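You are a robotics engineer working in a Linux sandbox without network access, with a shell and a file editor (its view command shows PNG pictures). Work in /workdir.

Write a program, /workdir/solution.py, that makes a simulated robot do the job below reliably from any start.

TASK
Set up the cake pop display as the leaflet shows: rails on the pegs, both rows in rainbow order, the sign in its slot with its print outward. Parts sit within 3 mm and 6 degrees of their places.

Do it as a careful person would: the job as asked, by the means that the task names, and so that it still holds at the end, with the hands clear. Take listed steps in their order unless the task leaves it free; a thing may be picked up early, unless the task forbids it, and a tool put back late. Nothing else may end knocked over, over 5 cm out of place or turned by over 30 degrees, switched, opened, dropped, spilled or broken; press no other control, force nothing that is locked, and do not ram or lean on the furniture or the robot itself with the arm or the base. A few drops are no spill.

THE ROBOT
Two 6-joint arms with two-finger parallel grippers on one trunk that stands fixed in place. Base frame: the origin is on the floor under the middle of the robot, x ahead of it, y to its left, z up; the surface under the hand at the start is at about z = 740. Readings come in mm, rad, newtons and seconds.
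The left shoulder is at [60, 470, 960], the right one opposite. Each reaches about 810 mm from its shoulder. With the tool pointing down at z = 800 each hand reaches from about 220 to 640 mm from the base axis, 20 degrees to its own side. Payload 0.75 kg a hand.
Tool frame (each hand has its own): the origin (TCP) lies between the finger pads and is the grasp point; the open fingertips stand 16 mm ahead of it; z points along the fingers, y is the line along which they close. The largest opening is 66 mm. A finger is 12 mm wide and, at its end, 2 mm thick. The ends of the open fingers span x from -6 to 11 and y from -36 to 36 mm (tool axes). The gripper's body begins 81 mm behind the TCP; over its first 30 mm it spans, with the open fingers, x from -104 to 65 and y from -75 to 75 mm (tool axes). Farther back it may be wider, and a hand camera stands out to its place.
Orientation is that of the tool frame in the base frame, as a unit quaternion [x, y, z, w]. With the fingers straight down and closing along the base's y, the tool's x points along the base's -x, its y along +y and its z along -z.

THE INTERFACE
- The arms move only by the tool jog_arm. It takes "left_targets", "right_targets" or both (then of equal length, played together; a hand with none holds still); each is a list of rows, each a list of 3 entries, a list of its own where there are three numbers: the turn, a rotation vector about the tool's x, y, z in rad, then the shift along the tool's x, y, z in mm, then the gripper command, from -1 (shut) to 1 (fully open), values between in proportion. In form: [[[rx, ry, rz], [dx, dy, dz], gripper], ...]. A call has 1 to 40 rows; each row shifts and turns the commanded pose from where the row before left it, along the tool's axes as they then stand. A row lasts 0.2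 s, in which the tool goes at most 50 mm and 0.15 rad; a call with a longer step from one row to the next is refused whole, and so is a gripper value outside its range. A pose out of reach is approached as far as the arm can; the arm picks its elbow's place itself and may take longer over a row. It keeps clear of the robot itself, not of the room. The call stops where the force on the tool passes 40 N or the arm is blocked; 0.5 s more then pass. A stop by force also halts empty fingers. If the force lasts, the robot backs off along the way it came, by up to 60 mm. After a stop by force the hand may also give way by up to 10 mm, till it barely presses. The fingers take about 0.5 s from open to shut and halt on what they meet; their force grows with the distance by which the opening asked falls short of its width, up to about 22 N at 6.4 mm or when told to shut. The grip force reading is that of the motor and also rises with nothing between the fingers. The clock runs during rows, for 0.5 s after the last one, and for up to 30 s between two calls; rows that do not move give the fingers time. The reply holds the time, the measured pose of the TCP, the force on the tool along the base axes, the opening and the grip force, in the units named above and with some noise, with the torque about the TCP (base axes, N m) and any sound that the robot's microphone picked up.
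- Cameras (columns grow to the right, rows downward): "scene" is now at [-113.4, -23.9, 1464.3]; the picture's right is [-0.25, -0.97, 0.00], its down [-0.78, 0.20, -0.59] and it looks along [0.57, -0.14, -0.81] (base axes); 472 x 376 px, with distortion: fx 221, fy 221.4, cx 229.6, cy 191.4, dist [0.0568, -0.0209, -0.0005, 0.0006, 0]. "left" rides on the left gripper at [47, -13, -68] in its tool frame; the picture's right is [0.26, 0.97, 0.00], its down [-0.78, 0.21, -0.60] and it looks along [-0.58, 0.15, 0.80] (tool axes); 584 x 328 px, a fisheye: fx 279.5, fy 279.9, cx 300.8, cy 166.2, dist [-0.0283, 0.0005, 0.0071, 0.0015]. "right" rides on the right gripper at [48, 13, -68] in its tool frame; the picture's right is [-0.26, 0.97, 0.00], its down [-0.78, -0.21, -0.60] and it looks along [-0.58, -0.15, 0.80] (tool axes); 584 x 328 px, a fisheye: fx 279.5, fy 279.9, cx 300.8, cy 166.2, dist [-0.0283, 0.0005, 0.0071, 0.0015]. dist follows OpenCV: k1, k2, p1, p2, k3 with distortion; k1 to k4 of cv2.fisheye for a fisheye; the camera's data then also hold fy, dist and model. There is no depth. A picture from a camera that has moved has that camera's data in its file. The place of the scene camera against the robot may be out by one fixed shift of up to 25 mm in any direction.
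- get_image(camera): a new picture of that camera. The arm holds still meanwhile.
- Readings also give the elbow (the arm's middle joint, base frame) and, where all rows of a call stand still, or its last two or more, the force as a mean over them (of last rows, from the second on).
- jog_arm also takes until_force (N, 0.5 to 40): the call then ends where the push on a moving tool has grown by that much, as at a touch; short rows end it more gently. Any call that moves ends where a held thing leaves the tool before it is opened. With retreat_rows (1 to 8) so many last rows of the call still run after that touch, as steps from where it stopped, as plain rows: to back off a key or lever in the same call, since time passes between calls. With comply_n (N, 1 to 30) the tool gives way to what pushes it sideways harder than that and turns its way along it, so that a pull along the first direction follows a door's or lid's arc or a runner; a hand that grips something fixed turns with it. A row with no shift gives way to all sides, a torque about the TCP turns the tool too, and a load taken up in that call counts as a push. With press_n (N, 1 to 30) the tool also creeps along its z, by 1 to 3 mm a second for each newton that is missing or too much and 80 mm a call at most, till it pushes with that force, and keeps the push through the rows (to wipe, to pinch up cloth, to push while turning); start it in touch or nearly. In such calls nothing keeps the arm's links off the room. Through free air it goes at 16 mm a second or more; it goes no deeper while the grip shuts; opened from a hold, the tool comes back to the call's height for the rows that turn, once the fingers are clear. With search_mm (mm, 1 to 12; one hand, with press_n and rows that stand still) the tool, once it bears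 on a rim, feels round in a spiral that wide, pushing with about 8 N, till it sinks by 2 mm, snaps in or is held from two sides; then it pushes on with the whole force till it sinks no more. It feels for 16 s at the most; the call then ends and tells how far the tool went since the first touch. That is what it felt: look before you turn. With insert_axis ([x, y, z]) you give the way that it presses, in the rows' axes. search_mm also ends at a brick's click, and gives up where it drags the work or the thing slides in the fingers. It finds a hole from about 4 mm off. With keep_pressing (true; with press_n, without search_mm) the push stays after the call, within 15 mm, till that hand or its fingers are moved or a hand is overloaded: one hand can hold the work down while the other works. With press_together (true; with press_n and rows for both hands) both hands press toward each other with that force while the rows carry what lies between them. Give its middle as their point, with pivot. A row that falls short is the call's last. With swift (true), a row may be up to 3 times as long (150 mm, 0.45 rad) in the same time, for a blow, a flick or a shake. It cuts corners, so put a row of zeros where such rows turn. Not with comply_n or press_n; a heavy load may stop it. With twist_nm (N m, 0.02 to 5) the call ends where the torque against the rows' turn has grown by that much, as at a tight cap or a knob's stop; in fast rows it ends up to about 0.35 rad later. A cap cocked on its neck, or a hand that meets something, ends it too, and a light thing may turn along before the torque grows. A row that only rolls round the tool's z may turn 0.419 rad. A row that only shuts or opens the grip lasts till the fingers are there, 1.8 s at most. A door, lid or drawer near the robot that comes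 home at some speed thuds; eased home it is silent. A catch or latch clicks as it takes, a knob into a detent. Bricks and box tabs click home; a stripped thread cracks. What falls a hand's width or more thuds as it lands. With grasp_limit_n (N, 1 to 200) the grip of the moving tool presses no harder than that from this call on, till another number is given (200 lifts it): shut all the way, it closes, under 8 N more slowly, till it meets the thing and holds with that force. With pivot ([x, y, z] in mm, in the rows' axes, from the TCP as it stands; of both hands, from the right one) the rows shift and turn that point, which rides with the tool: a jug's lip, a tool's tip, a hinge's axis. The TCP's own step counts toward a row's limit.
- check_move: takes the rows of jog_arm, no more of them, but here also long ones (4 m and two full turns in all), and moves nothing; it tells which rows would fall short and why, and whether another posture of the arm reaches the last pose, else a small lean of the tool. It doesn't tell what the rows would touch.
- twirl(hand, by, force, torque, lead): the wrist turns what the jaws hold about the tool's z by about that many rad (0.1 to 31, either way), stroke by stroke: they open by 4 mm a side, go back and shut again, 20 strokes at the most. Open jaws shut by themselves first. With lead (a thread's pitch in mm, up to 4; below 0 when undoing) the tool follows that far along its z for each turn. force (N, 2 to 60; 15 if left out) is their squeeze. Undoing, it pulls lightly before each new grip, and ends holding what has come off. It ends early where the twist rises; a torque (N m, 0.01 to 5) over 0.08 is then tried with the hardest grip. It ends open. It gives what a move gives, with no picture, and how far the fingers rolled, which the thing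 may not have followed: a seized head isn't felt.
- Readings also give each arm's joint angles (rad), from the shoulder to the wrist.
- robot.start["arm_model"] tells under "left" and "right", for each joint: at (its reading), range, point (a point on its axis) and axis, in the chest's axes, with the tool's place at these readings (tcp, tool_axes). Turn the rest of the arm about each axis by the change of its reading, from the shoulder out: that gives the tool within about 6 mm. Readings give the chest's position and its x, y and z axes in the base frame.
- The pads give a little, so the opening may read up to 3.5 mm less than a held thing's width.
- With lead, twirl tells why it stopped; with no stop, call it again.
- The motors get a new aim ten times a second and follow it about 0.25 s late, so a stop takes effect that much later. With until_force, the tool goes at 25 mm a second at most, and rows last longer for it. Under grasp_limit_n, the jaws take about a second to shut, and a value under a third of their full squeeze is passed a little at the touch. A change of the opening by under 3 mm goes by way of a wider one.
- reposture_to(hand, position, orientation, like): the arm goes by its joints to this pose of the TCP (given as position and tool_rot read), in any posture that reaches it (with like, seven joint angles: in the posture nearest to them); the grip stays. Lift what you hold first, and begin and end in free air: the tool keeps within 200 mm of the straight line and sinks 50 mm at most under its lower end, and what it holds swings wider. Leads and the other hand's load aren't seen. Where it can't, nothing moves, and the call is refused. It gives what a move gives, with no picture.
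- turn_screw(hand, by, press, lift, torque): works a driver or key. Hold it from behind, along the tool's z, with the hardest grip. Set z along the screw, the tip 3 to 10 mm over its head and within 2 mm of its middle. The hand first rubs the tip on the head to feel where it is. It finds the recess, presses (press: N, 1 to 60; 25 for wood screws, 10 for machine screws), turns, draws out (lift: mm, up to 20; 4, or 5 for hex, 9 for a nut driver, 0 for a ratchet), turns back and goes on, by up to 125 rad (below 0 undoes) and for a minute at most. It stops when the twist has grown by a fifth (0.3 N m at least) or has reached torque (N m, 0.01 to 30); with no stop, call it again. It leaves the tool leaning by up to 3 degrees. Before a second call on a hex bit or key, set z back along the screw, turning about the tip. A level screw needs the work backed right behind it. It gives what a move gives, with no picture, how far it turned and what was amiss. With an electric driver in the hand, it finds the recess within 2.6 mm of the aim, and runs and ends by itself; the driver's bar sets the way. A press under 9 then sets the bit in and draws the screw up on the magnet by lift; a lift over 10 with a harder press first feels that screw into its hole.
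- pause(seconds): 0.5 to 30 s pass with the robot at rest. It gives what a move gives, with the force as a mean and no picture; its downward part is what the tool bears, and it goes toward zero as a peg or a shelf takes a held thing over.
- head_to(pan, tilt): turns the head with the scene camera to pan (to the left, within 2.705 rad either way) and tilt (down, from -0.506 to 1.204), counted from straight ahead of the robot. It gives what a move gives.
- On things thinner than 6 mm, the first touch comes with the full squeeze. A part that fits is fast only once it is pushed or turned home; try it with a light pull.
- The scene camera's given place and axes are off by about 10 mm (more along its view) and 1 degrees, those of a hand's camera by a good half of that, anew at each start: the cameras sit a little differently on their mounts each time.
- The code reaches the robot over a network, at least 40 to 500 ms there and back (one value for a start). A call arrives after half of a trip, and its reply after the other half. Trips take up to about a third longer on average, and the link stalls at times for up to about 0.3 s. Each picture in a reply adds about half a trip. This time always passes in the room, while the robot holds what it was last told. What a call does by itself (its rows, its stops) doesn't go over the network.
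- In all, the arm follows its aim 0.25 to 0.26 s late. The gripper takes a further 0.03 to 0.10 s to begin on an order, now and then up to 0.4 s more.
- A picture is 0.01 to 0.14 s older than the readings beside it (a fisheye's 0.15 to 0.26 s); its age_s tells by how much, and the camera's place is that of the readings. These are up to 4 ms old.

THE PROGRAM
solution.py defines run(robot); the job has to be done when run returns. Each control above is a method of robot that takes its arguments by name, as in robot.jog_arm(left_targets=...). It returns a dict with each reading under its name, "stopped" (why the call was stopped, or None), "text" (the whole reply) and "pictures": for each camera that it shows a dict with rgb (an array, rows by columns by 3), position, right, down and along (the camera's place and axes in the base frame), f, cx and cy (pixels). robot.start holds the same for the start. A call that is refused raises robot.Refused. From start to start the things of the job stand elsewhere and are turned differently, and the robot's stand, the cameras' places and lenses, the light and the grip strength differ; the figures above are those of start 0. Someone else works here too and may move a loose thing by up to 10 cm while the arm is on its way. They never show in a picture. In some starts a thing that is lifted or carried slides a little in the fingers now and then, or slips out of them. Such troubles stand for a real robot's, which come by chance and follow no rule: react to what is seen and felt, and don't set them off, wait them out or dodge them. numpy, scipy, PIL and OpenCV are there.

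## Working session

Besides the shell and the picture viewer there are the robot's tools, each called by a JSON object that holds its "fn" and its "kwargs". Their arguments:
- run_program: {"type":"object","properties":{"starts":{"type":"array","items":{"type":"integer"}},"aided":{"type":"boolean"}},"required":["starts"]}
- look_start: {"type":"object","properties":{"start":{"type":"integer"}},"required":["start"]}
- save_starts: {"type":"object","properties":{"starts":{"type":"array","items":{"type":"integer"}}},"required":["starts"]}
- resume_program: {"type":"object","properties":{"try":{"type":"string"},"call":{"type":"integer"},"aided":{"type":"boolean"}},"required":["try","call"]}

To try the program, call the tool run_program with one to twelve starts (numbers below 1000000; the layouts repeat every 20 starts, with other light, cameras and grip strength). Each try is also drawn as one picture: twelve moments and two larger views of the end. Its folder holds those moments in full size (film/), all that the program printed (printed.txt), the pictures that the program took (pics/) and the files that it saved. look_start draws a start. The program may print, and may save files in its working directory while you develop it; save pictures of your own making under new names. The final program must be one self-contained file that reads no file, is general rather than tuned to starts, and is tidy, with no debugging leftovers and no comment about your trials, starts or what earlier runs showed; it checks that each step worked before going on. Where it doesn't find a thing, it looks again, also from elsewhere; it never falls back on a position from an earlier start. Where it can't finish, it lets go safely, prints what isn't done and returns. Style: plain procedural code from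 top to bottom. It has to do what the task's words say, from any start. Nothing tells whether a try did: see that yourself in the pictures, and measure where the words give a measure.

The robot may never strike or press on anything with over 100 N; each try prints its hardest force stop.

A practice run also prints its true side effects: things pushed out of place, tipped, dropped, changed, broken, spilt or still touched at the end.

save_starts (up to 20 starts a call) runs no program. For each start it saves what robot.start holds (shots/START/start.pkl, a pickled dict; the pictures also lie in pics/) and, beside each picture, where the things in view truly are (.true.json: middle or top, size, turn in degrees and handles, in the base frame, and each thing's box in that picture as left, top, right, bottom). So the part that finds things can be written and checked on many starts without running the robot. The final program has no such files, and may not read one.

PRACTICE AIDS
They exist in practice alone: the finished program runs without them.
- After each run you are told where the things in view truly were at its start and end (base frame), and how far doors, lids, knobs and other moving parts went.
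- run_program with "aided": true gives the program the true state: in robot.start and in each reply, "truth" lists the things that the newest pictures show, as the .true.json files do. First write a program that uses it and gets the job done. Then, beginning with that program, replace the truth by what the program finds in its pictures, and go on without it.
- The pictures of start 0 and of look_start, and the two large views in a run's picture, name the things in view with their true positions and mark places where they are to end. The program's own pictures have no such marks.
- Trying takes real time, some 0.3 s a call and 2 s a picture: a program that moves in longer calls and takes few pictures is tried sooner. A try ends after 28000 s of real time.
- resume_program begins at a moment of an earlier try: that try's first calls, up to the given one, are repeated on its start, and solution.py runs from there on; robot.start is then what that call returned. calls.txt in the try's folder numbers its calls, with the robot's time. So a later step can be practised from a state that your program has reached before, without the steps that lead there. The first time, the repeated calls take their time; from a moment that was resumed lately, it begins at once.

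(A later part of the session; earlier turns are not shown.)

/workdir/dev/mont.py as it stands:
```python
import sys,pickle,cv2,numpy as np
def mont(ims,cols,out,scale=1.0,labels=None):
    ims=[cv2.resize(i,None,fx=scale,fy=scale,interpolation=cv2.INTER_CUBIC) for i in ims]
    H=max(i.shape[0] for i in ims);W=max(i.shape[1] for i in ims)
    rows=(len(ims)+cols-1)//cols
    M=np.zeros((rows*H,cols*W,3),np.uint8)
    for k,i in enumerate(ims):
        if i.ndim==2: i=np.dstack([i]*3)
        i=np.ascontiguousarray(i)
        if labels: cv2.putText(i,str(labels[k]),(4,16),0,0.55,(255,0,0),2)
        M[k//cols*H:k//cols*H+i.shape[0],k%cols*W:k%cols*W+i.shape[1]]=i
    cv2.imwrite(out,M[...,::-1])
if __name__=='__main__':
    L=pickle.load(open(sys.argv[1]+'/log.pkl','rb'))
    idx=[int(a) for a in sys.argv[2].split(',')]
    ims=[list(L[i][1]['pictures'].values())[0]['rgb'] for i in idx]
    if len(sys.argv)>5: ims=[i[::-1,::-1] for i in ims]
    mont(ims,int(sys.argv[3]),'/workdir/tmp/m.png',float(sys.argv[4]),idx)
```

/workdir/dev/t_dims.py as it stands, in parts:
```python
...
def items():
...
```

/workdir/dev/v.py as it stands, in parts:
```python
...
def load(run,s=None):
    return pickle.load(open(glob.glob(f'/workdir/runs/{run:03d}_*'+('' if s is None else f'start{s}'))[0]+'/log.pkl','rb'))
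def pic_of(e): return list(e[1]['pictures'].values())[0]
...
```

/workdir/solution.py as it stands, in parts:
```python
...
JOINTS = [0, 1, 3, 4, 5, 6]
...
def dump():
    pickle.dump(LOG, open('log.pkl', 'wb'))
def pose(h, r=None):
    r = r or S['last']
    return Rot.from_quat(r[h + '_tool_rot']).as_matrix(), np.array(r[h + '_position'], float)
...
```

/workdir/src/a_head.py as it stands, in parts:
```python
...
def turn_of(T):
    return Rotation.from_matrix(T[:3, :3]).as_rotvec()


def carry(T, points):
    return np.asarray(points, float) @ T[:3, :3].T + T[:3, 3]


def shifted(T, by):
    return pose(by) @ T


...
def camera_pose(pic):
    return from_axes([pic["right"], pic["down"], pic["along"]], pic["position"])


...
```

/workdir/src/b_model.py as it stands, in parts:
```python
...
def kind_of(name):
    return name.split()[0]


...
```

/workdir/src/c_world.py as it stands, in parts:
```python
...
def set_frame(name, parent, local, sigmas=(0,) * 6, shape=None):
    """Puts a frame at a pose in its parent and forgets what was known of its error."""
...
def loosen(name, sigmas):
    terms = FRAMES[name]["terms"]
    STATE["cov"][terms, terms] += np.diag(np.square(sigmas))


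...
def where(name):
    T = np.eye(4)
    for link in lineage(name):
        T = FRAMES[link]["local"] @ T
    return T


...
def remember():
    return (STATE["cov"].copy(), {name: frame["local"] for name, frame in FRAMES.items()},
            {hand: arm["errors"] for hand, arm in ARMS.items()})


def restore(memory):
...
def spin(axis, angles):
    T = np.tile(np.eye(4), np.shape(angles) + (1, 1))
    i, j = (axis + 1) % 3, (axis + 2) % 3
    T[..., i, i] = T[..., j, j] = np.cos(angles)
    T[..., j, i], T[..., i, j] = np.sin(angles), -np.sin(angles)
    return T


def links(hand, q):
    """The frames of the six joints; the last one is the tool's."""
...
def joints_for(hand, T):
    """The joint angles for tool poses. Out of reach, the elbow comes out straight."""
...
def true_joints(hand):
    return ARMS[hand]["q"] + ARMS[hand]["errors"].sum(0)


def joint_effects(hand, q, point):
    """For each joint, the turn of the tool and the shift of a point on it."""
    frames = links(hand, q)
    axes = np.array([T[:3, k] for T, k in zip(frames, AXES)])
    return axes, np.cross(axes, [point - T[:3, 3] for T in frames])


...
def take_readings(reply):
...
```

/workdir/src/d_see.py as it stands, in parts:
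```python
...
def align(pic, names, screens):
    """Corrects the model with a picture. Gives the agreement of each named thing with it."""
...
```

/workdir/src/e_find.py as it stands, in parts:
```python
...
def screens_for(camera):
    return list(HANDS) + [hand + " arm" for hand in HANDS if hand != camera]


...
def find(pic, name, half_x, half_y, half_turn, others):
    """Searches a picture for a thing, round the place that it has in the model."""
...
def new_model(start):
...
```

```bash
cd /workdir
cat > src/f_plan.py <<'E'


# ---------------------------------------------------------------- planning

LOWEST = np.array([-2.5, -1.0, 0.3, -2.3, 0.2, -2.8])
HIGHEST = np.array([2.5, 1.39, 2.6, 2.3, 2.15, 2.8])
DOWN = spin(1, np.pi)
STAND_OFF = 42

# For each kind of part: the openings to take it and to let it go, its width, the squeeze, how deep it
# sits, how far it goes in before that is checked, the points that must fit and its equivalent turns.
HANDLING = {
    "rail": {"take": 54, "leave": 44, "width": 28, "force": 200, "depth": 16, "bite": 8,
             "keys": [(0, PEG_Y, 0), (0, -PEG_Y, 0)], "turns": np.radians([0, 180])},
    "pop": {"take": 52, "leave": 40, "width": 28, "force": 8, "depth": 19.5, "bite": 7,
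            "keys": [(0, 0, 0)], "turns": np.radians(np.arange(0, 360, 10))},
    "sign": {"take": 34, "leave": 13, "width": 6, "force": 200, "depth": 12, "bite": 6,
             "keys": [(0, 55, 0), (0, -55, 0)], "turns": np.zeros(1)},
}


def other_hand(hand):
    return HANDS[hand == HANDS[0]]


def held_by(hand):
    return [name for name in THINGS if FRAMES[name]["parent"] == hand]


def grips_for(name):
    """Poses of the tool in a part's frame from which it can hold the part and see it."""
    if kind_of(name) == "pop":
        return np.array([pose((0, 0, BALL_HEIGHT)) @ DOWN @ spin(0, side) @ spin(1, -0.14) @ pose((-3, 0, -6))
                         for side in np.radians([0, 12, -12, 22, -22, 31, -31, 39, -39])])
    if kind_of(name) == "rail":
        return np.array([pose((0, 0, 10)) @ spin(2, np.pi / 2) @ DOWN @ spin(1, -lean) @ pose((-3, 0, -12))
                         for lean in np.radians(np.arange(5, 51, 5))])
    return np.array([pose((0, 0, 36)) @ spin(1, -0.05) @ spin(2, turn) @ DOWN @ spin(1, -lean) @ pose((-3, 0, -12))
                     for turn in (np.pi / 2, -np.pi / 2) for lean in np.radians([0, 6, 12, 18, 24])])


def hand_spheres(hand, opening):
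    """Spheres (x, y, z, radius) in the tool's frame that stand for the gripper."""
    slices = [(14, 1, 2.5, (0, 6)), (6, 3, 3.5, (-2, 3, 7)), (-3, 5.5, 4.5, (-4, 2, 8)), (-13, 8, 6, (-6, 1, 8)),
              (-25, 11, 8, (-9, 0, 9)), (-40, 15, 11, (-14, 2, 17)), (-60, 16, 13, (-16, 2, 20))]
    spheres = [(x, side * (opening / 2 + y), z, r) for z, y, r, xs in slices for x in xs for side in (1, -1)]
    spheres += [(x, y, -93, 16) for x in (-14, 14) for y in range(-63, 64, 18)]
    spheres += [(x, y, -103, 24) for x in (-50, -82) for y in (-13, 13)]
    spheres += [(55, -13 if hand == "left" else 13, -79, 14), (40, 0, -108, 20), (0, 0, -145, 45), (0, 0, -200, 50)]
    return np.array(spheres, float)


def load_spheres(name):
    """The same for a part in the hand."""
    if kind_of(name) == "pop":
        spheres = [(0, 0, z, 4) for z in range(2, 75, 9)] + [(0, 0, BALL_HEIGHT, BALL_RADIUS)]
    elif kind_of(name) == "rail":
        spheres = [(0, y, 12.5, 16) for y in range(-144, 145, 16)]
    else:
        spheres = [(0, y, z, 7) for y in range(-50, 51, 10) for z in (5, 37)]
    spheres = np.array(spheres, float)
    return np.c_[carry(FRAMES[name]["local"], spheres[:, :3]), spheres[:, 3]]


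def clearances(hand, tools, spheres, ignored):
    """For each tool pose, the gap between the spheres and each solid of the room."""
    points = np.einsum("nij,mj->nmi", tools[:, :3, :3], spheres[:, :3]) + tools[:, None, :3, 3]
    over_board = carry(inv(where("board")), points)
    gaps = [215 + 0.27 * over_board[..., 2] - over_board[..., 0], over_board[..., 2]]  # the leaflet, the table
    for name in THINGS[1:] + [other_hand(hand), other_hand(hand) + " arm"]:
        if name in ignored:
            continue
        P, shape = carry(inv(where(name)), points), FRAMES[name]["shape"]
        for corners, _ in shape.get("boxes", ()):
            gaps.append(np.linalg.norm(P - np.clip(P, corners.min(0), corners.max(0)), axis=2))
        for a, b, r, _ in shape.get("rods", ()):
            axis = np.subtract(b, a)
            along = np.clip((P - a) @ axis / (axis @ axis + 1e-9), 0, 1)
            gaps.append(np.linalg.norm(P - a - along[..., None] * axis, axis=2) - r)
    return (np.array(gaps) - spheres[:, 3]).min(2).T


def strain(hand, q):
    """A cost for nearing the joints' limits; infinite beyond them."""
    q = q - ARMS[hand]["errors"][0]
    margin = np.minimum(q - LOWEST, HIGHEST - q) / (0.3, 0.15, 0.45, 0.5, 0.25, 0.5)
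    cost = 3 * np.square(np.maximum(1 - margin, 0)).sum(-1) + 0.03 * np.square(q[..., 5])
    return np.where(margin.min(-1) < 0, np.inf, cost)


def grip_costs(hand, name, at, grips, opening):
    """The cost of holding a part at a pose, by grip and by equivalent turn."""
    handling = HANDLING[kind_of(name)]
    tools = at @ spin(2, handling["turns"]) @ grips[:, None]
    ways = np.array([tools, tools @ pose((0, 0, -STAND_OFF)), shifted(tools, (0, 0, handling["depth"] + 15))])
    costs = strain(hand, joints_for(hand, ways)).max(0)
    able = np.isfinite(costs)
    if able.any():
        near = np.vstack([tools[able], tools[able] @ pose((0, 0, -18))])
        gaps = clearances(hand, near, hand_spheres(hand, opening), [name, other_hand(hand), other_hand(hand) + " arm"])
        gaps = np.minimum(*np.split(gaps, 2))
        crowding = 3 * np.square(np.maximum(1 - gaps / 14, 0)).sum(1)
        costs[able] += np.where(gaps.min(1) < (-12 if name == "sign" else 0.5), np.inf, crowding)
    return costs


def plan_grip(name, goal):
    """The hand and the tool's pose on the part that suit both its place and its goal, or None."""
    handling, grips = HANDLING[kind_of(name)], grips_for(name)
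    best = (np.inf, None)
    for hand in HANDS:
        taking = grip_costs(hand, name, where(name), grips, handling["take"])
        leaving = grip_costs(hand, name, goal, grips, handling["leave"]).min(1, keepdims=True)
        costs = taking + leaving + 2 * (1 + grips[:, 2, 2:3])
        grip, turn = np.unravel_index(costs.argmin(), costs.shape)
        if costs.min() < best[0]:
            best = (costs.min(), (hand, spin(2, handling["turns"][turn]) @ grips[grip]))
            STATE["plan"] = (hand, grip, turn, taking[grip, turn], leaving[grip, 0])  #DEV
    return best[1]


def shift_joints(hand, q, point, shift):
    """Joint angles that shift a point of the tool (in its frame) while the wrist stays as it is."""
    q, goal = q.copy(), carry(links(hand, q)[5], point) + shift
    for _ in range(4):
        at = carry(links(hand, q)[5], point)
        q[:3] += np.linalg.solve(joint_effects(hand, q, at)[1][:3].T, goal - at)
        q[2] = max(q[2], LOWEST[2] - 0.1)
    return q


def plan_travel(hand, goal):
    """A clear way to some joint angles: up, across and down, no higher than it has to be."""
    start, held = true_joints(hand), held_by(hand)
    spheres = np.vstack([hand_spheres(hand, max(ARMS[hand]["opening"], ARMS[hand]["gap"]))]
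                        + [load_spheres(name) for name in held])
    point = FRAMES[held[0]]["local"][:3, 3] if held else np.zeros(3)
    rises = (0, 35, 70, 110, 150, 200, 260)
    ups, downs = ([shift_joints(hand, q, point, (0, 0, rise)) for rise in rises] for q in (start, goal))
    best = (-np.inf, None)
    for i, j in sorted(itertools.product(range(len(rises)), repeat=2), key=lambda ij: sum(ij) + 0.1 * max(ij)):
        path = np.array(ups[:i + 1] + downs[j::-1])
        fine = np.vstack([np.linspace(a, b, int(abs(b - a).max() / 0.06) + 3) for a, b in zip(path, path[1:])])
        tools = links(hand, fine)[5]
        gaps = clearances(hand, tools, spheres, held)
        needed = [gaps[end] - 3 + 0.15 * np.linalg.norm(tools[:, :3, 3] - tools[end, :3, 3], axis=1, keepdims=True)
                  for end in (0, -1)]
        spare = (gaps - np.minimum(np.minimum(*needed), 20)).min()
        if spare > best[0] + 1 or spare >= 0:
            best = (spare, path[1:])
            STATE["travel"] = (rises[i], rises[j], round(spare))  #DEV
        if spare >= 0:
            break
    if best[0] < -14:
        raise RuntimeError(f"no clear way for the {hand} hand")
    return best[1]


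def plan_lookout(hand, name, goal):
    """Joint angles from which a free hand's camera watches the other hand set a part down."""
    side = 1 if hand == "left" else -1
    target = carry(goal, (0, 0, 0))
    tools = []
    for distance, bearing, slope in itertools.product((190, 220, 250, 290, 340), (0.25, 0.45, 0.65), (0.5, 0.65, 0.8)):
        facing = pose(target) @ spin(2, -side * bearing) @ spin(1, slope)
        tools.append(facing @ pose((-distance, 0, 0)) @ spin(1, np.pi / 2 + 0.9) @ pose((-47, 0, 68)))
    tools = np.array(tools)
    q = joints_for(hand, tools)
    able = np.isfinite(strain(hand, q)) & (clearances(hand, tools, hand_spheres(hand, 66), []).min(1) > 30)
    return q[able.argmax()] if able.any() else None
E
cat > src/g_move.py <<'E'


# ---------------------------------------------------------------- moving


def send(robot, hand, aims, **options):
    """Sends joint aims, one a row."""
    arm = ARMS[hand]
    for first in range(0, len(aims), 40):
        part = np.vstack([arm["aim"], aims[first:first + 40]])
        tools = links(hand, part)[5]
        rows = [[turn_of(step).tolist(), step[:3, 3].tolist(), arm["opening"] / 33 - 1]
                for step in inv(tools[:-1]) @ tools[1:]]
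        reply = robot.jog_arm(**{hand + "_targets": rows}, **options)
        arm["aim"] = part[-1]
        take_readings(reply)
        if reply["stopped"]:
            arm["aim"] = arm["q"] - arm["sag"]
            raise RuntimeError(f"the {hand} arm stopped: {reply['stopped']}")


def paced(hand, aims, pace):
    """Cuts a line of joint aims into rows that start and end gently."""
    tools = links(hand, aims)[5]
    steps = inv(tools[:-1]) @ tools[1:]
    sizes = np.maximum(np.linalg.norm(steps[:, :3, 3], axis=1) / 47,
                       Rotation.from_matrix(steps[:, :3, :3]).magnitude() / 0.14)
    along = np.r_[0, np.cumsum(sizes + 1e-9)]
    for count in itertools.count(1):
        k = np.arange(count)
        rows = np.minimum(np.minimum(0.45 * (k + 1), 0.08 * 2.2 ** np.minimum(k[::-1], 5)), pace)
        if rows.sum() >= along[-1]:
            break
    marks = np.cumsum(np.r_[rows, 0]) * along[-1] / rows.sum()
    return np.column_stack([np.interp(marks, along, column) for column in aims.T])


def drive(robot, hand, path, pace=1.0, in_air=True):
    """Follows true joint angles. Each aim leads its joint by the friction, which is learnt in free air."""
    arm = ARMS[hand]
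    path = np.vstack([arm["q"], path - arm["errors"].sum(0)])
    lead, aims = arm["aim"] - arm["q"], [arm["aim"]]
    for a, b in zip(path, path[1:]):
        way = np.sign(b - a) * (abs(b - a) > 0.0006)
        lead = np.where(way, way * arm["friction"] - arm["sag"], lead)
        aims += list(np.linspace(a, b, 16) + lead)
    send(robot, hand, paced(hand, np.array(aims), pace))
    note("drive", hand, path[0], path[-1], arm["q"], arm["aim"], way, in_air, arm["sag"], arm["friction"])  #DEV
    if in_air:
        miss = (arm["q"] - path[-1]) * abs(way) * (1, 1, 1, 0.5, 0.5, 0.5)
        arm["sag"] = arm["sag"] + 0.4 * miss
        arm["friction"] = np.clip(arm["friction"] - 0.2 * way * miss, 0.3 * FRICTION, 3 * FRICTION)


def glide(robot, hand, goal, pace=0.4, in_air=True):
    """A short straight move of the tool."""
    start = where(hand)
    step = inv(start) @ goal
    path = joints_for(hand, np.array([start @ pose(part * step[:3, 3], part * turn_of(step)) for part in (0.5, 1)]))
    if path[:, 2].min() - ARMS[hand]["errors"][0, 2] < 0.15:
        raise RuntimeError(f"out of the {hand} hand's reach")
    drive(robot, hand, path, pace, in_air)


def nudge(robot, hand, point, shift, in_air=True):
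    """A fine shift of a point on the tool. The wrist, whose joints stick and jump, is left alone."""
    drive(robot, hand, shift_joints(hand, true_joints(hand), point, shift), 0.3, in_air)


def travel(robot, hand, goal):
    if abs(goal - true_joints(hand)).max() > 0.06:
        drive(robot, hand, plan_travel(hand, goal))


def set_opening(robot, hand, opening, **options):
    ARMS[hand]["opening"] = opening
    send(robot, hand, np.array([ARMS[hand]["aim"]] * 2), **options)


def park(robot, hand):
    """Takes a hand to its side of the board, from where its camera sees the whole job."""
    side = 1 if hand == "left" else -1
    if not held_by(hand):
        ARMS[hand]["opening"] = 66
    goal = np.array([-0.85 * side, -0.22, 1.8, 0, 1.55, 0]) + ARMS[hand]["errors"].sum(0)
    if THINGS:
        travel(robot, hand, goal)
    else:
        drive(robot, hand, goal)
E
cat > src/h_job.py <<'E'


# ---------------------------------------------------------------- looking

AT_REST = (0.0003, 0.0003, 0.001, 0.2, 0.2, 0.03)
IN_HAND = (0.004, 0.004, 0.002, 0.3, 0.3, 0.2)
SEEN = 0.55


def picture(robot, camera):
    pic = dict(robot.get_image(camera=camera)["pictures"][camera], camera=camera)
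    if camera == "scene":
        FRAMES["scene"]["local"] = camera_pose(pic)
    return pic


def unsettle(name, turn, shift):
    """Allows for a part having moved: in the fingers about the grip, else on what it stands on."""
    frame = FRAMES[name]
    if frame["parent"] in HANDS:
        tool = inv(frame["local"])
        about_grip = np.zeros((6, 6))
        about_grip[:3, :3] = about_grip[3:, 3:] = tool[:3, :3]
        about_grip[3:, :3] = np.cross(carry(tool, (3, 0, 8)), tool[:3, :3].T).T
        flat = 1 if kind_of(name) == "pop" else 0.35
        about_grip *= (flat * turn, turn, flat * turn, shift, shift / 2, shift)
        STATE["cov"][frame["terms"], frame["terms"]] += about_grip @ about_grip.T
    elif kind_of(name) == "pop":
        loosen(name, (turn, turn, 0, 0.1, 0.1, 0.1 * shift))
    else:
        loosen(name, (0, 0, turn / 2, shift, shift, 0))


def look(robot, camera, *wanted):
    """Corrects the model with a new picture, in which the wanted things have to be found."""
    pic = picture(robot, camera)
    for name in THINGS:
        loosen(name, IN_HAND if FRAMES[name]["parent"] in HANDS else AT_REST)
    memory = remember()
    snapshot(camera, wanted)  #DEV
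    shares = align(pic, THINGS, screens_for(camera))
    missing = [name for name in wanted if shares[name] < SEEN]
    if missing:
        note("missing", camera, {name: round(shares[name], 2) for name in wanted})  #DEV
        restore(memory)
        align(pic, [name for name in THINGS if name not in missing], screens_for(camera) + missing)
        for name in missing:
            unsettle(name, 0.08, 6)
        align(pic, missing, screens_for(camera) + [name for name in THINGS if name not in missing][:0])
        shares = align(pic, THINGS, screens_for(camera))
        missing = [name for name in wanted if shares[name] < SEEN]
    note("look", camera, {name: round(shares[name], 2) for name in wanted}, shares)  #DEV
    if missing:
        restore(memory)
        raise RuntimeError(f"{', '.join(missing)} not seen where expected")
    return shares


def first_survey(robot):
    for hand in HANDS:
        park(robot, hand)
    for pan, tilt in ((-0.05, 0.92), (0.15, 0.8), (-0.25, 1.0), (0.0, 1.1)):
        robot.head_to(pan=pan, tilt=tilt)
        memory = remember()
        pic = picture(robot, "scene")
        snapshot("scene", ())  #DEV
        if find_everything(pic):
            for hand in HANDS:
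                look(robot, hand)
            return True
        restore(memory)
    return False


def survey(robot):
    """With both arms out of the way, finds again whatever has been moved."""
    for hand in HANDS:
        park(robot, hand)
    pic = picture(robot, "scene")
    snapshot("scene", ())  #DEV
    on_board = [name for name in LOOSE if FRAMES[name]["parent"] == "board"]
    memory = remember()
    shares = align(pic, THINGS, screens_for("scene"))
    moved = [name for name in on_board if shares[name] < SEEN]
    note("survey", moved, {name: round(shares[name], 2) for name in on_board})  #DEV
    restore(memory)
    for name in moved:
        find(pic, name, 128, 128, 0.6, [other for other in on_board if other not in moved])
    align(pic, THINGS, screens_for("scene"))
    for hand in HANDS:
        look(robot, hand)


# ---------------------------------------------------------------- taking and placing


def pick(robot, name, hand, grip):
    handling, holder = HANDLING[kind_of(name)], FRAMES[name]["parent"]
    park(robot, other_hand(hand))
    ARMS[hand]["opening"] = handling["take"]
    travel(robot, hand, joints_for(hand, where(name) @ grip @ pose((0, 0, -STAND_OFF))))
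    look(robot, hand, name)
    glide(robot, hand, where(name) @ grip @ pose((0, 0, -26)))
    glide(robot, hand, where(name) @ grip)
    for attempt in range(4):
        look(robot, hand, name)
        miss = carry(where(name) @ grip, (3, 0, 10)) - carry(where(hand), (3, 0, 10))
        note("grip miss", miss.round(1))  #DEV
        if np.linalg.norm(miss) < 1.8 + 0.5 * attempt:
            break
        nudge(robot, hand, (3, 0, 10), miss)
    before = inv(where(hand)) @ where(name)
    set_opening(robot, hand, 0, grasp_limit_n=handling["force"])
    note("gap", ARMS[hand]["gap"])  #DEV
    if not holds(hand, name):
        let_go(robot, hand, handling["take"])
        raise RuntimeError(f"{name} is not in the fingers")
    centred = shifted(before, (0, -carry(before @ grip, (3, 0, 8))[1], 0))
    set_frame(name, hand, centred)
    unsettle(name, 0.04, 1.5)
    glide(robot, hand, shifted(where(hand), (0, 0, handling["depth"] + 18)), in_air=False)


def holds(hand, name):
    return -4.5 < ARMS[hand]["gap"] - HANDLING[kind_of(name)]["width"] < 4


def let_go(robot, hand, opening):
    set_opening(robot, hand, opening)
    glide(robot, hand, where(hand) @ pose((0, 0, -STAND_OFF)))


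def misses(name, goal):
    """How far the points of a part that must fit are from their goals."""
    keys = HANDLING[kind_of(name)]["keys"]
    return carry(goal, keys) - carry(where(name), keys)


def watch(robot, name, holder, cameras):
    if not holds(FRAMES[name]["parent"], name):
        raise RuntimeError(f"{name} has slipped out")
    for camera in cameras:
        look(robot, camera, *([name, holder] if camera == cameras[0] else []))


def line_up(robot, name, holder, mouth, cameras):
    """Brings a held part to rest just over the mouth of its seat."""
    hand = FRAMES[name]["parent"]
    for attempt in range(12):
        goal = shifted(where(holder) @ mouth, (0, 0, 4))
        miss = misses(name, goal)
        skew, lean = miss - miss.mean(0), np.linalg.norm(goal[:3, 2] - where(name)[:3, 2])
        slack = 1 + 0.08 * attempt
        note("line", attempt, miss.mean(0).round(1), skew[0].round(1), round(lean, 3))  #DEV
        if lean > 0.03 * slack or (abs(skew) > np.array((0.8, 0.8, 1.5)) * slack).any() or abs(miss).max() > 10:
            glide(robot, hand, goal @ inv(FRAMES[name]["local"]))
        elif np.hypot(*miss.mean(0)[:2]) > 0.7 * slack or abs(miss[:, 2].mean()) > 3:
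            nudge(robot, hand, FRAMES[name]["local"][:3, 3], miss.mean(0))
        else:
            return
        watch(robot, name, holder, cameras)
    raise RuntimeError(f"{name} could not be lined up")


def place(robot, name, holder, seat):
    frame, handling = FRAMES[name], HANDLING[kind_of(name)]
    hand, mouth = frame["parent"], shifted(seat, (0, 0, handling["depth"]))
    costs = grip_costs(hand, name, where(holder) @ seat, inv(frame["local"])[None], handling["leave"])[0]
    if not np.isfinite(costs.min()):
        raise RuntimeError(f"the place of {name} is out of reach")
    set_frame(name, hand, frame["local"] @ spin(2, -handling["turns"][costs.argmin()]))
    unsettle(name, 0.04, 1.5)
    travel(robot, hand, joints_for(hand, shifted(where(holder) @ mouth, (0, 0, 18)) @ inv(frame["local"])))
    cameras = [hand]
    if kind_of(name) != "pop":
        lookout = plan_lookout(other_hand(hand), name, where(holder) @ mouth)
        if lookout is not None:
            travel(robot, other_hand(hand), lookout)
        cameras.insert(0, other_hand(hand))
    for attempt in range(4):
        watch(robot, name, holder, cameras)
        line_up(robot, name, holder, mouth, cameras)
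        aim = misses(name, where(holder) @ mouth).mean(0) - (0, 0, handling["bite"])
        nudge(robot, hand, frame["local"][:3, 3], aim, in_air=False)
        unsettle(name, 0.02, 1)
        watch(robot, name, holder, cameras)
        miss = misses(name, where(holder) @ mouth)
        note("bite", miss.round(1))  #DEV
        if miss[:, 2].min() > 0.45 * handling["bite"] and abs(miss[:, :2]).max() < 2:
            break
        nudge(robot, hand, frame["local"][:3, 3], (0, 0, 5 + max(miss[:, 2].max(), 0)), in_air=False)
        unsettle(name, 0.02, 1)
    else:
        raise RuntimeError(f"{name} does not go in")
    glide(robot, hand, shifted(where(holder) @ seat, (0, 0, 1)) @ inv(frame["local"]), 0.2, in_air=False)
    unsettle(name, 0.02, 1)  #DEV
    watch(robot, name, holder, cameras)  #DEV
    note("down", misses(name, where(holder) @ seat).round(1))  #DEV
    set_frame(name, holder, seat, IN_HOLE if kind_of(name) == "pop" else IN_SLOT)
    loosen(name, (0, 0, 0, 0, 0, 2))
    let_go(robot, hand, handling["leave"])
    look(robot, cameras[0], name)
    note("seated", misses(name, where(holder) @ seat).round(1), turn_of(frame["local"]).round(3))  #DEV


# ---------------------------------------------------------------- the job


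def in_place(name, holder, seat):
    return FRAMES[name]["parent"] == holder and np.linalg.norm(misses(name, where(holder) @ seat), axis=1).max() < 8


def rail_of(row):
    return next((name for name in ("rail 1", "rail 2") if in_place(name, "stand", pose(RAIL_SEATS[row]))), None)


def hole_seats(holder):
    return [pose((x, y, HOLE_FLOOR)) for (x, y, _), _ in FRAMES[holder]["shape"]["spots"][:6]]


def reach_to(hand, T):
    return np.linalg.norm(T[:2, 3] - ARMS[hand]["shoulder"][:2])


def nearest_hand(name):
    return min(HANDS, key=lambda hand: reach_to(hand, where(name)))


def open_steps():
    """The moves of the first unfinished step, the most urgent first: part, holder and seat."""
    for row in ("front", "back"):
        if not rail_of(row):
            spare = [name for name in ("rail 1", "rail 2") if name not in map(rail_of, RAIL_SEATS)]
            return [(min(spare, key=lambda name: (FRAMES[name]["parent"] == "board", where(name)[0, 3])),
                     "stand", pose(RAIL_SEATS[row]))]
    spare = [name for name in THINGS if kind_of(name) == "pop"]
    for row in ("back", "front"):
        rail, moves = rail_of(row), []
        for colour, seat in zip(RAINBOW, hole_seats(rail)):
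            goal = where(rail) @ seat
            name = min((name for name in spare if colour in name),
                       key=lambda name: (not in_place(name, rail, seat), kind_of(FRAMES[name]["parent"]) == "block",
                                         reach_to(nearest_hand(name), goal)))
            spare.remove(name)
            if not in_place(name, rail, seat):
                hand = nearest_hand(name)
                rank = (kind_of(FRAMES[name]["parent"]) == "block", hand != STATE.get("busy"), -reach_to(hand, goal))
                moves.append((rank, (name, rail, seat)))
        if moves:
            return [move for _, move in sorted(moves, key=lambda ranked: ranked[0])]
    return [] if in_place("sign", "stand", pose(SIGN_SEAT)) else [("sign", "stand", pose(SIGN_SEAT))]


def free_holes():
    """The rails' empty holes, first those that both hands reach best."""
    holes = [(rail, seat) for rail in map(rail_of, RAIL_SEATS) for seat in hole_seats(rail)
             if not any(in_place(name, rail, seat) for name in THINGS if kind_of(name) == "pop")]
    return sorted(holes, key=lambda hole: max(reach_to(hand, where(hole[0]) @ hole[1]) for hand in HANDS))


def bring(robot, name, holder, seat):
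    """Takes a part to its seat, or a pop that no one hand gets there to a hole half way."""
    if FRAMES[name]["parent"] not in HANDS:
        for holder, seat in [(holder, seat)] + (free_holes() if kind_of(name) == "pop" else []):
            plan = plan_grip(name, where(holder) @ seat)
            if plan:
                break
        else:
            raise RuntimeError(f"no hand can bring {name} to its place")
        STATE["busy"] = plan[0]
        note("bring", name, holder, seat[:3, 3], STATE["plan"])  #DEV
        pick(robot, name, *plan)
    place(robot, name, holder, seat)


def run(robot):
    new_model(robot.start)
    if not first_survey(robot):
        print("Not done: the parts were not found.")
        return
    troubles = 0
    while open_steps() and troubles < 4:
        try:
            bring(robot, *open_steps()[0])
        except RuntimeError as trouble:
            print("Looking again:", trouble)
            note("trouble", str(trouble))  #DEV
            troubles += 1
            survey(robot)
    for hand in HANDS:
        park(robot, hand)
E
cat > dev/devlog.py <<'E'


# ---- development wrapper
import pickle as _pickle, copy as _copy, time as _time, traceback as _tb
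_LOG = []
_C = {"n": 0, "t": 0.0}
def note(*a):
    _LOG.append((_C["n"], _C["t"]) + _copy.deepcopy(a))
def snapshot(camera, wanted):
    note("state", camera, wanted, {k: dict(v) for k, v in FRAMES.items()}, list(THINGS), {k: dict(v) for k, v in ARMS.items()},
         {k: (v.astype(np.float32) if k == "cov" else v) for k, v in STATE.items() if k not in ("shown",)})
class _Robot:
    def __init__(self, robot):
        self._r = robot; self.start = robot.start; self.Refused = robot.Refused
    def __getattr__(self, name):
        def call(**kw):
            if _C["t"] > _C.get("limit", 1e9): raise KeyboardInterrupt("time limit")
            r = getattr(self._r, name)(**kw)
            _C["n"] += 1; _C["t"] = r.get("t", _C["t"])
            slim = {k: v for k, v in r.items() if k not in ("pictures", "text")}
            if r.get("stopped"): slim["text"] = r["text"]
            slim["pictures"] = {c: {k: v for k, v in p.items() if k != "rgb"} for c, p in r.get("pictures", {}).items()}
            note("call", name, {k: (len(v) if k.endswith("targets") else v) for k, v in kw.items()}, slim, _time.process_time())
            return r
        return call
_run = run
def run(robot):
    note("start", {k: v for k, v in robot.start.items()})
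    try:
        (globals().get("dev_run") or _run)(_Robot(robot))
    except BaseException:
        print(_tb.format_exc()[-700:])
    finally:
        snapshot(None, ())
        _pickle.dump(_LOG, open("log.pkl", "wb"))
        print("t", _C["t"], "calls", _C["n"], "cpu", round(_time.process_time()))
E
cat > dev/build.py <<'E'
import sys,glob
src=''.join(open(f).read() for f in sorted(glob.glob('/workdir/src/*.py')))
if sys.argv[1:]==['final']:
    src=''.join(l for l in src.splitlines(True) if not l.rstrip().endswith('#DEV'))
else:
    src+=open('/workdir/dev/devlog.py').read()
    for f in sys.argv[1:]: src+='\n'+open(f).read()
open('/workdir/solution.py','w').write(src)
compile(src,'solution.py','exec');print(len(src.splitlines()),'lines')
E
cat > dev/fake.py <<'E'
# kinematic dry run: perfect arms, no pictures
from v import *
exec(open('devlog.py').read())
_note=note
def note(*a):
    if a[0] in('bring','trouble'): print('%.0f'%R.t,*a, '%.1f'%time.process_time())
def snapshot(*a): pass
class Fake:
    Refused=ValueError
    def __init__(s,st): s.start=st; s.t=0; s.gap={'left':66,'right':66}; s.T={}
    def jog_arm(s,left_targets=None,right_targets=None,**k):
        h='left' if left_targets else 'right'; rows=left_targets or right_targets
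        for hh in HANDS: s.T.setdefault(hh,links(hh,ARMS[hh]['aim'])[5])
        for r,d,g in rows:
            assert np.linalg.norm(r)<=.15 and np.linalg.norm(d)<=50,(r,d)
            s.T[h]=s.T[h]@pose(d,r)
        s.t+=.2*len(rows)+.7
        s.gap[h]=(g+1)*33 if g>-1 else (6 if not [1 for n in THINGS if kind_of(n)=='pop' and kind_of(FRAMES[n]['parent'])!='rail'] and open_steps()[0][0]=='sign' else 28)
        out={'stopped':None}
        for hh in HANDS:
            a=ARMS[hh];c=joints_for(hh,s.T[hh])
            q=np.clip(a['q'],c+SAG-FRICTION,c+SAG+FRICTION)
            j=np.zeros(7);j[JOINTS]=(q-a['zero'])*a['signs']
            out[hh+'_joint angles']=j;out[hh+'_finger_gap']=s.gap[hh]
        return out
    def head_to(s,**k): pass
    def get_image(s,camera): return {'pictures':{camera:SCENE}}
def look(robot,camera,*w): robot.t+=.6; return dict.fromkeys(THINGS,1.)
_pt=plan_travel
def plan_travel(h,g):
    t=time.process_time();p=_pt(h,g)
    if '-v' in sys.argv or STATE['travel'][2]<0: print('    travel',h,STATE['travel'],g,'%.2f'%(time.process_time()-t))
    return p
_fe=find_everything
def find_everything(p):
    ok=_fe(p)
    FRAMES['board']['local']=pose((421+DX,-30+DY,748))
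    FRAMES['stand']['local']=pose((68+SX,SY,0))
    return ok
DX,DY,SX,SY=[float(a) for a in sys.argv[1:5]]
L=load(5,7);i=[k for k,e in enumerate(L) if e[0]==('pic','scene')][0];SCENE=pic_of(L[i])
R=Fake(L[0][1]);_run(R);print('t',R.t,'cpu',time.process_time())
E
cd dev; python fake.py 0 0 0 0 -v
```

```text
Traceback (most recent call last):
  File "/workdir/dev/fake.py", line 42, in <module>
    R=Fake(L[0][1]);_run(R);print('t',R.t,'cpu',time.process_time())
                    ~~~~^^^
  File "/workdir/src/h_job.py", line 278, in run
    if not first_survey(robot):
           ~~~~~~~~~~~~^^^^^^^
  File "/workdir/src/h_job.py", line 61, in first_survey
    park(robot, hand)
    ~~~~^^^^^^^^^^^^^
  File "/workdir/src/g_move.py", line 89, in park
    drive(robot, hand, goal)
    ~~~~~^^^^^^^^^^^^^^^^^^^
  File "/workdir/src/g_move.py", line 48, in drive
    note("drive", hand, path[0], path[-1], arm["q"], arm["aim"], way, in_air, arm["sag"], arm["friction"])  #DEV
    ^^^^
NameError: name 'note' is not defined. Did you mean: 'None'?
```

```bash
cd /workdir/dev; sed -i 's/^from v import \*/exec(open("v.py").read())/' fake.py; python fake.py 0 0 0 0 -v
```

```text
7 bring rail 2 stand [-11.6   0.   33.2] ('right', np.int64(3), np.int64(0), np.float64(1.3773656565345815), np.float64(0.029066083582346608)) 1.7
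    travel right (0, 0, 7) [ 0.99  0.7   1.58  0.34  0.59 -0.85] 0.02
    travel right (0, 35, 0) [ 0.73  1.08  0.77  0.29  1.08 -0.96] 0.03
    travel left (0, 0, 25) [-1.16  0.74  1.22  0.15  1.09 -0.97] 0.03
36 bring rail 1 stand [46.4  0.  75.3] ('right', np.int64(7), np.int64(0), np.float64(1.6282685506067684), np.float64(0.09427019249390815)) 1.8
    travel left (0, 0, 29) [-0.85 -0.22  1.8   0.    1.55  0.  ] 0.02
    travel right (35, 0, 3) [ 0.74  0.77  1.65  1.21  0.53 -1.85] 0.03
    travel right (35, 35, 3) [ 0.57  1.1   0.69  0.68  1.04 -1.26] 0.04
    travel left (0, 0, 14) [-1.01  0.9   0.85  0.12  1.27 -0.79] 0.02
67 bring pop yellow 2 rail 1 [ 0.  23.   5.5] ('right', np.int64(7), np.int64(3), np.float64(0.00758229310878617), np.float64(0.024603172423557907)) 2.1
    travel left (0, 0, 21) [-0.85 -0.22  1.8   0.    1.55  0.  ] 0.02
    travel right (35, 70, 1) [ 0.73  0.81  1.24 -0.75  1.21  0.48] 0.07
    travel right (70, 70, 1) [ 0.87  0.93  0.72 -0.38  0.88 -0.78] 0.11
101 bring pop green 2 rail 1 [  0.  -23.    5.5] ('right', np.int64(5), np.int64(0), np.float64(0.014135257518166676), np.float64(0.014927028012644427)) 2.5
    travel right (0, 0, 0) [ 0.56  0.87  1.06 -0.54  1.42  0.67] 0.02
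    travel right (70, 35, 1) [ 0.81  0.9   0.74 -0.32  1.04 -0.7 ] 0.07
128 bring pop blue 1 rail 1 [  0.  -69.    5.5] ('right', np.int64(3), np.int64(6), np.float64(6.105232493260556e-05), np.float64(0.01286109272042706)) 2.7
    travel right (0, 0, 4) [ 0.73  0.32  1.88 -0.48  0.73 -0.  ] 0.02
    travel right (35, 35, 3) [ 0.74  0.87  0.74 -0.23  1.19 -0.64] 0.04
151 bring pop purple 1 rail 1 [   0.  -115.     5.5] ('right', np.int64(1), np.int64(4), np.float64(6.280189831565584e-05), np.float64(0.01112721066906143)) 2.9
    travel right (0, 0, 7) [ 0.52  0.29  1.89 -0.25  0.81 -0.03] 0.02
    travel right (70, 0, 1) [ 0.64  0.85  0.73 -0.1   1.32 -0.59] 0.05
174 bring pop orange 1 rail 1 [ 0.  69.   5.5] ('left', np.int64(6), np.int64(29), np.float64(0.0015159882849258308), np.float64(0.029326939856417586)) 3.1
    travel right (0, 0, 12) [ 0.85 -0.22  1.8   0.    1.55  0.  ] 0.02
    travel left (0, 0, 12) [-0.79  0.28  2.02  0.78  0.61 -0.12] 0.02
    travel left (70, 0, 1) [-0.8   0.91  0.72  0.22  1.    0.91] 0.06
201 bring pop red 2 rail 1 [  0.  115.    5.5] ('left', np.int64(4), np.int64(30), np.float64(0.00028414981680389083), np.float64(0.032770260590135665)) 3.4
    travel left (0, 0, 2) [-0.85  0.44  1.72  0.48  0.82 -0.06] 0.02
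    travel left (0, 35, 2) [-0.71  0.87  0.75  0.08  1.13  1.05] 0.03
225 bring pop purple 2 rail 2 [ 0.  23.   5.5] ('left', np.int64(3), np.int64(0), np.float64(0.0002098897264555707), np.float64(0.10948054265434054)) 3.6
    travel left (0, 35, 7) [-0.26  0.64  1.39 -0.42  0.91 -0.05] 0.03
    travel left (70, 200, 3) [-0.85  0.98  0.68 -0.    1.07 -1.22] 0.26
253 bring pop purple 2 rail 2 [   0.  -115.     5.5] ('right', np.int64(4), np.int64(35), np.float64(0.028194698026487518), np.float64(6.989277657035517e-05)) 4.1
    travel left (0, 0, 13) [-0.85 -0.22  1.8   0.    1.55  0.  ] 0.02
    travel right (0, 0, 12) [0.8  0.87 0.88 0.11 1.   0.96] 0.02
    travel right (0, 35, 3) [0.53 0.71 1.16 0.39 1.09 0.05] 0.03
290 bring pop red 1 rail 2 [  0.  115.    5.5] ('right', np.int64(7), np.int64(7), np.float64(0.0048594415650899305), np.float64(0.20466443620170083)) 4.4
    travel right (35, 35, 7) [ 0.74  0.41  1.91 -1.05  0.6   0.32] 0.04
    travel right (110, 150, 1) [ 0.93  1.05  0.65 -0.01  0.75 -1.38] 0.29
318 bring pop orange 2 rail 2 [ 0.  69.   5.5] ('right', np.int64(5), np.int64(6), np.float64(0.0006357178703457915), np.float64(0.045243245214627206)) 4.9
    travel right (35, 70, 7) [ 0.58  0.35  1.91 -0.75  0.62  0.07] 0.06
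    travel right (110, 150, 2) [ 0.91  0.98  0.73 -0.08  0.88 -1.19] 0.24
346 bring pop blue 2 rail 2 [  0.  -69.    5.5] ('left', np.int64(8), np.int64(28), np.float64(0.001983799344733617), np.float64(0.8112657956999626)) 5.3
    travel right (0, 0, 7) [ 0.85 -0.22  1.8   0.    1.55  0.  ] 0.02
    travel left (0, 0, 12) [-0.81  0.46  1.83  1.02  0.54 -0.18] 0.02
    travel left (110, 150, 2) [-0.95  1.12  0.52  0.03  0.81  1.36] 0.27
375 bring pop green 1 rail 2 [  0.  -23.    5.5] ('left', np.int64(8), np.int64(29), np.float64(0.004673996377668347), np.float64(0.018879127336262794)) 5.8
    travel left (35, 70, 7) [-0.74  0.41  1.92  1.06  0.59 -0.3 ] 0.07
    travel left (110, 150, 3) [-0.98  0.97  0.79  0.38  0.76  0.8 ] 0.30
402 bring pop yellow 1 rail 2 [ 0.  23.   5.5] ('left', np.int64(4), np.int64(34), np.float64(0.005696055583727612), np.float64(0.12616911572526887)) 6.3
    travel left (70, 70, 6) [-0.71  0.91  0.92  0.42  1.33 -0.42] 0.08
    travel left (150, 110, 0) [-0.88  0.99  0.66  0.08  1.09  1.05] 0.32
430 bring sign stand [-56.4   0.    5.5] ('right', np.int64(2), np.int64(0), np.float64(0.12430476227553666), np.float64(10.968071255604038)) 6.7
    travel left (0, 0, 3) [-0.85 -0.22  1.8   0.    1.55  0.  ] 0.02
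    travel right (0, 0, 22) [ 0.47  0.2   2.21  0.28  0.6  -1.33] 0.02
    travel right (35, 35, 1) [ 0.83  0.99  0.92  0.12  1.04 -0.79] 0.05
    travel left (0, 0, 11) [-1.18  0.63  1.51  0.15  0.87 -0.82] 0.02
    travel left (0, 0, 14) [-0.85 -0.22  1.8   0.    1.55  0.  ] 0.02
    travel right (0, 0, 1) [ 0.85 -0.22  1.8   0.    1.55  0.  ] 0.02
t 468.20000000000107 cpu 6.962389023
```

```bash
cd /workdir/dev; cat > r1.py <<'E'
def dev_run(robot):
    _C["limit"] = 200
    new_model(robot.start)
    if not first_survey(robot):
        print("not found", STATE["shares"], STATE["likeness"][0]); return
    done = troubles = 0
    while done < 5 and troubles < 2:
        try:
            bring(robot, *(open_steps()[0] if done < 4 else ("sign", "stand", pose(SIGN_SEAT))))
            done += 1
        except RuntimeError as trouble:
            print(_C["t"], trouble); note("trouble", str(trouble))
            troubles += 1
            survey(robot)
    print("done", done)
E
python build.py r1.py
```

```text
1277 lines
```

{"fn": "run_program", "kwargs": {"starts": [1,5,7,10], "aided": true}}

```text
start 1: the program ran to its end; ended at 48 s after 29 calls; force stops 0; side effects: pops rail is still touched; picture: runs/006_start1/film.png
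truly, at the start (base frame, mm): stepped display stand middle [489.0, -30.0, 794.0], turned -90.0 degrees; wooden rail middle [363.0, -30.0, 761.0], turned -90.0 degrees; wooden rail middle [295.0, -30.0, 761.0], turned -90.0 degrees; red cake pop middle [408.0, 201.0, 806.0], turned -90.0 degrees; orange cake pop middle [408.0, 263.0, 806.0], turned -90.0 degrees; yellow cake pop middle [528.0, 202.0, 806.0], turned -90.0 degrees; green cake pop middle [468.0, 261.0, 806.0], turned -90.0 degrees; blue cake pop middle [468.0, 201.0, 806.0], turned -90.0 degrees; purple cake pop middle [528.0, 261.0, 806.0], turned -90.0 degrees; red cake pop middle [468.0, -261.0, 805.0], turned -90.0 degrees; orange cake pop middle [468.0, -321.0, 805.0], turned -90.0 degrees; yellow cake pop middle [528.0, -261.0, 805.0], turned -90.0 degrees; green cake pop middle [528.0, -320.0, 805.0], turned -90.0 degrees; blue cake pop middle [408.0, -261.0, 805.0], turned -90.0 degrees; purple cake pop middle [408.0, -321.0, 805.0], turned -90.0 degrees; name sign middle [311.0, -302.0, 774.0], turned -90.0 degrees
truly, at the end (base frame, mm): stepped display stand middle [489.0, -30.0, 794.0], turned -90.0 degrees; wooden rail middle [363.0, -30.0, 761.0], turned -90.0 degrees; wooden rail middle [209.0, -294.0, 1048.0], turned -128.0 degrees; red cake pop middle [408.0, 200.0, 806.0], turned -89.0 degrees; orange cake pop middle [408.0, 263.0, 806.0], turned -90.0 degrees; yellow cake pop middle [528.0, 203.0, 806.0], turned -90.0 degrees; green cake pop middle [468.0, 260.0, 806.0], turned -90.0 degrees; blue cake pop middle [468.0, 200.0, 806.0], turned -90.0 degrees; purple cake pop middle [528.0, 260.0, 806.0], turned -90.0 degrees; red cake pop middle [468.0, -260.0, 805.0], turned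 -90.0 degrees; orange cake pop middle [468.0, -320.0, 805.0], turned -90.0 degrees; yellow cake pop middle [528.0, -261.0, 805.0], turned -90.0 degrees; green cake pop middle [528.0, -320.0, 805.0], turned -90.0 degrees; blue cake pop middle [408.0, -260.0, 805.0], turned -90.0 degrees; purple cake pop middle [409.0, -320.0, 805.0], turned -90.0 degrees; name sign middle [311.0, -302.0, 774.0], turned -90.0 degrees
24.3 rail 2 not seen where expected
39.4 rail 2 not seen where expected
done 0
t 46.7 calls 29 cpu 5

start 5: the program ran to its end; ended at 48 s after 32 calls; force stops 0; side effects: pops rail is still touched; picture: runs/006_start5/film.png
truly, at the start (base frame, mm): stepped display stand middle [489.0, -30.0, 794.0], turned -90.0 degrees; wooden rail middle [363.0, -30.0, 761.0], turned -90.0 degrees; wooden rail middle [295.0, -30.0, 761.0], turned -90.0 degrees; red cake pop middle [408.0, 201.0, 806.0], turned -90.0 degrees; orange cake pop middle [408.0, 263.0, 806.0], turned -90.0 degrees; yellow cake pop middle [528.0, 202.0, 806.0], turned -90.0 degrees; green cake pop middle [468.0, 260.0, 806.0], turned -90.0 degrees; blue cake pop middle [468.0, 200.0, 806.0], turned -90.0 degrees; purple cake pop middle [528.0, 260.0, 806.0], turned -90.0 degrees; red cake pop middle [468.0, -261.0, 805.0], turned -90.0 degrees; orange cake pop middle [468.0, -321.0, 805.0], turned -90.0 degrees; yellow cake pop middle [528.0, -261.0, 805.0], turned -90.0 degrees; green cake pop middle [528.0, -321.0, 805.0], turned -90.0 degrees; blue cake pop middle [408.0, -261.0, 805.0], turned -90.0 degrees; purple cake pop middle [408.0, -321.0, 805.0], turned -90.0 degrees; name sign middle [311.0, -302.0, 774.0], turned -90.0 degrees
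truly, at the end (base frame, mm): stepped display stand middle [489.0, -30.0, 794.0], turned -90.0 degrees; wooden rail middle [363.0, -30.0, 761.0], turned -90.0 degrees; wooden rail middle [217.0, -291.0, 1051.0], turned -132.0 degrees; red cake pop middle [408.0, 200.0, 806.0], turned -90.0 degrees; orange cake pop middle [408.0, 264.0, 806.0], turned -90.0 degrees; yellow cake pop middle [528.0, 201.0, 806.0], turned -90.0 degrees; green cake pop middle [468.0, 260.0, 806.0], turned -90.0 degrees; blue cake pop middle [468.0, 200.0, 806.0], turned -90.0 degrees; purple cake pop middle [528.0, 260.0, 806.0], turned -90.0 degrees; red cake pop middle [468.0, -260.0, 805.0], turned -90.0 degrees; orange cake pop middle [468.0, -320.0, 805.0], turned -90.0 degrees; yellow cake pop middle [528.0, -260.0, 805.0], turned -90.0 degrees; green cake pop middle [528.0, -320.0, 805.0], turned -90.0 degrees; blue cake pop middle [408.0, -260.0, 805.0], turned -90.0 degrees; purple cake pop middle [408.0, -320.0, 805.0], turned -90.0 degrees; name sign middle [311.0, -302.0, 774.0], turned -90.0 degrees
25.9 rail 2 not seen where expected
40.4 rail 2 not seen where expected
done 0
t 47.4 calls 32 cpu 5

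start 7: the program ran to its end; ended at 45 s after 29 calls; force stops 0; side effects: pops rail is still touched; picture: runs/006_start7/film.png
truly, at the start (base frame, mm): stepped display stand middle [489.0, -30.0, 794.0], turned -90.0 degrees; wooden rail middle [363.0, -30.0, 761.0], turned -90.0 degrees; wooden rail middle [295.0, -30.0, 761.0], turned -90.0 degrees; red cake pop middle [408.0, 201.0, 806.0], turned -90.0 degrees; orange cake pop middle [408.0, 263.0, 806.0], turned -90.0 degrees; yellow cake pop middle [528.0, 202.0, 806.0], turned -90.0 degrees; green cake pop middle [468.0, 261.0, 806.0], turned -90.0 degrees; blue cake pop middle [468.0, 201.0, 806.0], turned -90.0 degrees; purple cake pop middle [528.0, 261.0, 806.0], turned -90.0 degrees; red cake pop middle [468.0, -261.0, 805.0], turned -90.0 degrees; orange cake pop middle [468.0, -321.0, 805.0], turned -90.0 degrees; yellow cake pop middle [528.0, -261.0, 805.0], turned -90.0 degrees; green cake pop middle [528.0, -320.0, 805.0], turned -90.0 degrees; blue cake pop middle [408.0, -261.0, 805.0], turned -90.0 degrees; purple cake pop middle [408.0, -321.0, 805.0], turned -90.0 degrees; name sign middle [311.0, -302.0, 774.0], turned -90.0 degrees
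truly, at the end (base frame, mm): stepped display stand middle [489.0, -30.0, 794.0], turned -90.0 degrees; wooden rail middle [363.0, -30.0, 761.0], turned -90.0 degrees; wooden rail middle [210.0, -290.0, 1048.0], turned -129.0 degrees; red cake pop middle [408.0, 201.0, 806.0], turned -90.0 degrees; orange cake pop middle [408.0, 263.0, 806.0], turned -90.0 degrees; yellow cake pop middle [528.0, 203.0, 806.0], turned -90.0 degrees; green cake pop middle [468.0, 260.0, 806.0], turned -90.0 degrees; blue cake pop middle [468.0, 200.0, 806.0], turned -90.0 degrees; purple cake pop middle [528.0, 260.0, 806.0], turned -90.0 degrees; red cake pop middle [468.0, -260.0, 805.0], turned -90.0 degrees; orange cake pop middle [468.0, -320.0, 805.0], turned -90.0 degrees; yellow cake pop middle [528.0, -261.0, 805.0], turned -90.0 degrees; green cake pop middle [528.0, -320.0, 805.0], turned -90.0 degrees; blue cake pop middle [408.0, -260.0, 805.0], turned -90.0 degrees; purple cake pop middle [408.0, -320.0, 805.0], turned -90.0 degrees; name sign middle [311.0, -302.0, 774.0], turned -90.0 degrees
23.5 rail 2 not seen where expected
37.4 rail 2 not seen where expected
done 0
t 44.4 calls 29 cpu 5

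start 10: the program ran to its end; ended at 50 s after 29 calls; force stops 0; side effects: pops rail is still touched; picture: runs/006_start10/film.png
truly, at the start (base frame, mm): stepped display stand middle [489.0, -30.0, 794.0], turned -90.0 degrees; wooden rail middle [363.0, -30.0, 761.0], turned -90.0 degrees; wooden rail middle [295.0, -30.0, 761.0], turned -90.0 degrees; red cake pop middle [408.0, 201.0, 806.0], turned -90.0 degrees; orange cake pop middle [408.0, 263.0, 806.0], turned -90.0 degrees; yellow cake pop middle [528.0, 202.0, 806.0], turned -90.0 degrees; green cake pop middle [468.0, 260.0, 806.0], turned -90.0 degrees; blue cake pop middle [468.0, 200.0, 806.0], turned -90.0 degrees; purple cake pop middle [528.0, 260.0, 806.0], turned -90.0 degrees; red cake pop middle [468.0, -261.0, 805.0], turned -90.0 degrees; orange cake pop middle [468.0, -321.0, 805.0], turned -90.0 degrees; yellow cake pop middle [528.0, -261.0, 805.0], turned -90.0 degrees; green cake pop middle [528.0, -321.0, 805.0], turned -90.0 degrees; blue cake pop middle [408.0, -261.0, 805.0], turned -90.0 degrees; purple cake pop middle [408.0, -321.0, 805.0], turned -90.0 degrees; name sign middle [311.0, -302.0, 774.0], turned -90.0 degrees
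truly, at the end (base frame, mm): stepped display stand middle [489.0, -30.0, 794.0], turned -90.0 degrees; wooden rail middle [363.0, -30.0, 761.0], turned -90.0 degrees; wooden rail middle [217.0, -299.0, 1046.0], turned -129.0 degrees; red cake pop middle [408.0, 201.0, 806.0], turned -90.0 degrees; orange cake pop middle [408.0, 263.0, 806.0], turned -90.0 degrees; yellow cake pop middle [528.0, 202.0, 806.0], turned -90.0 degrees; green cake pop middle [468.0, 260.0, 806.0], turned -90.0 degrees; blue cake pop middle [468.0, 200.0, 806.0], turned -90.0 degrees; purple cake pop middle [528.0, 260.0, 806.0], turned -90.0 degrees; red cake pop middle [468.0, -260.0, 805.0], turned -90.0 degrees; orange cake pop middle [468.0, -320.0, 805.0], turned -90.0 degrees; yellow cake pop middle [528.0, -261.0, 805.0], turned -90.0 degrees; green cake pop middle [528.0, -320.0, 805.0], turned -90.0 degrees; blue cake pop middle [408.0, -260.0, 805.0], turned -90.0 degrees; purple cake pop middle [408.0, -320.0, 805.0], turned -90.0 degrees; name sign middle [311.0, -302.0, 774.0], turned -90.0 degrees
25.7 rail 1 not seen where expected
41.4 rail 1, stand not seen where expected
done 0
t 49.1 calls 29 cpu 5
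```

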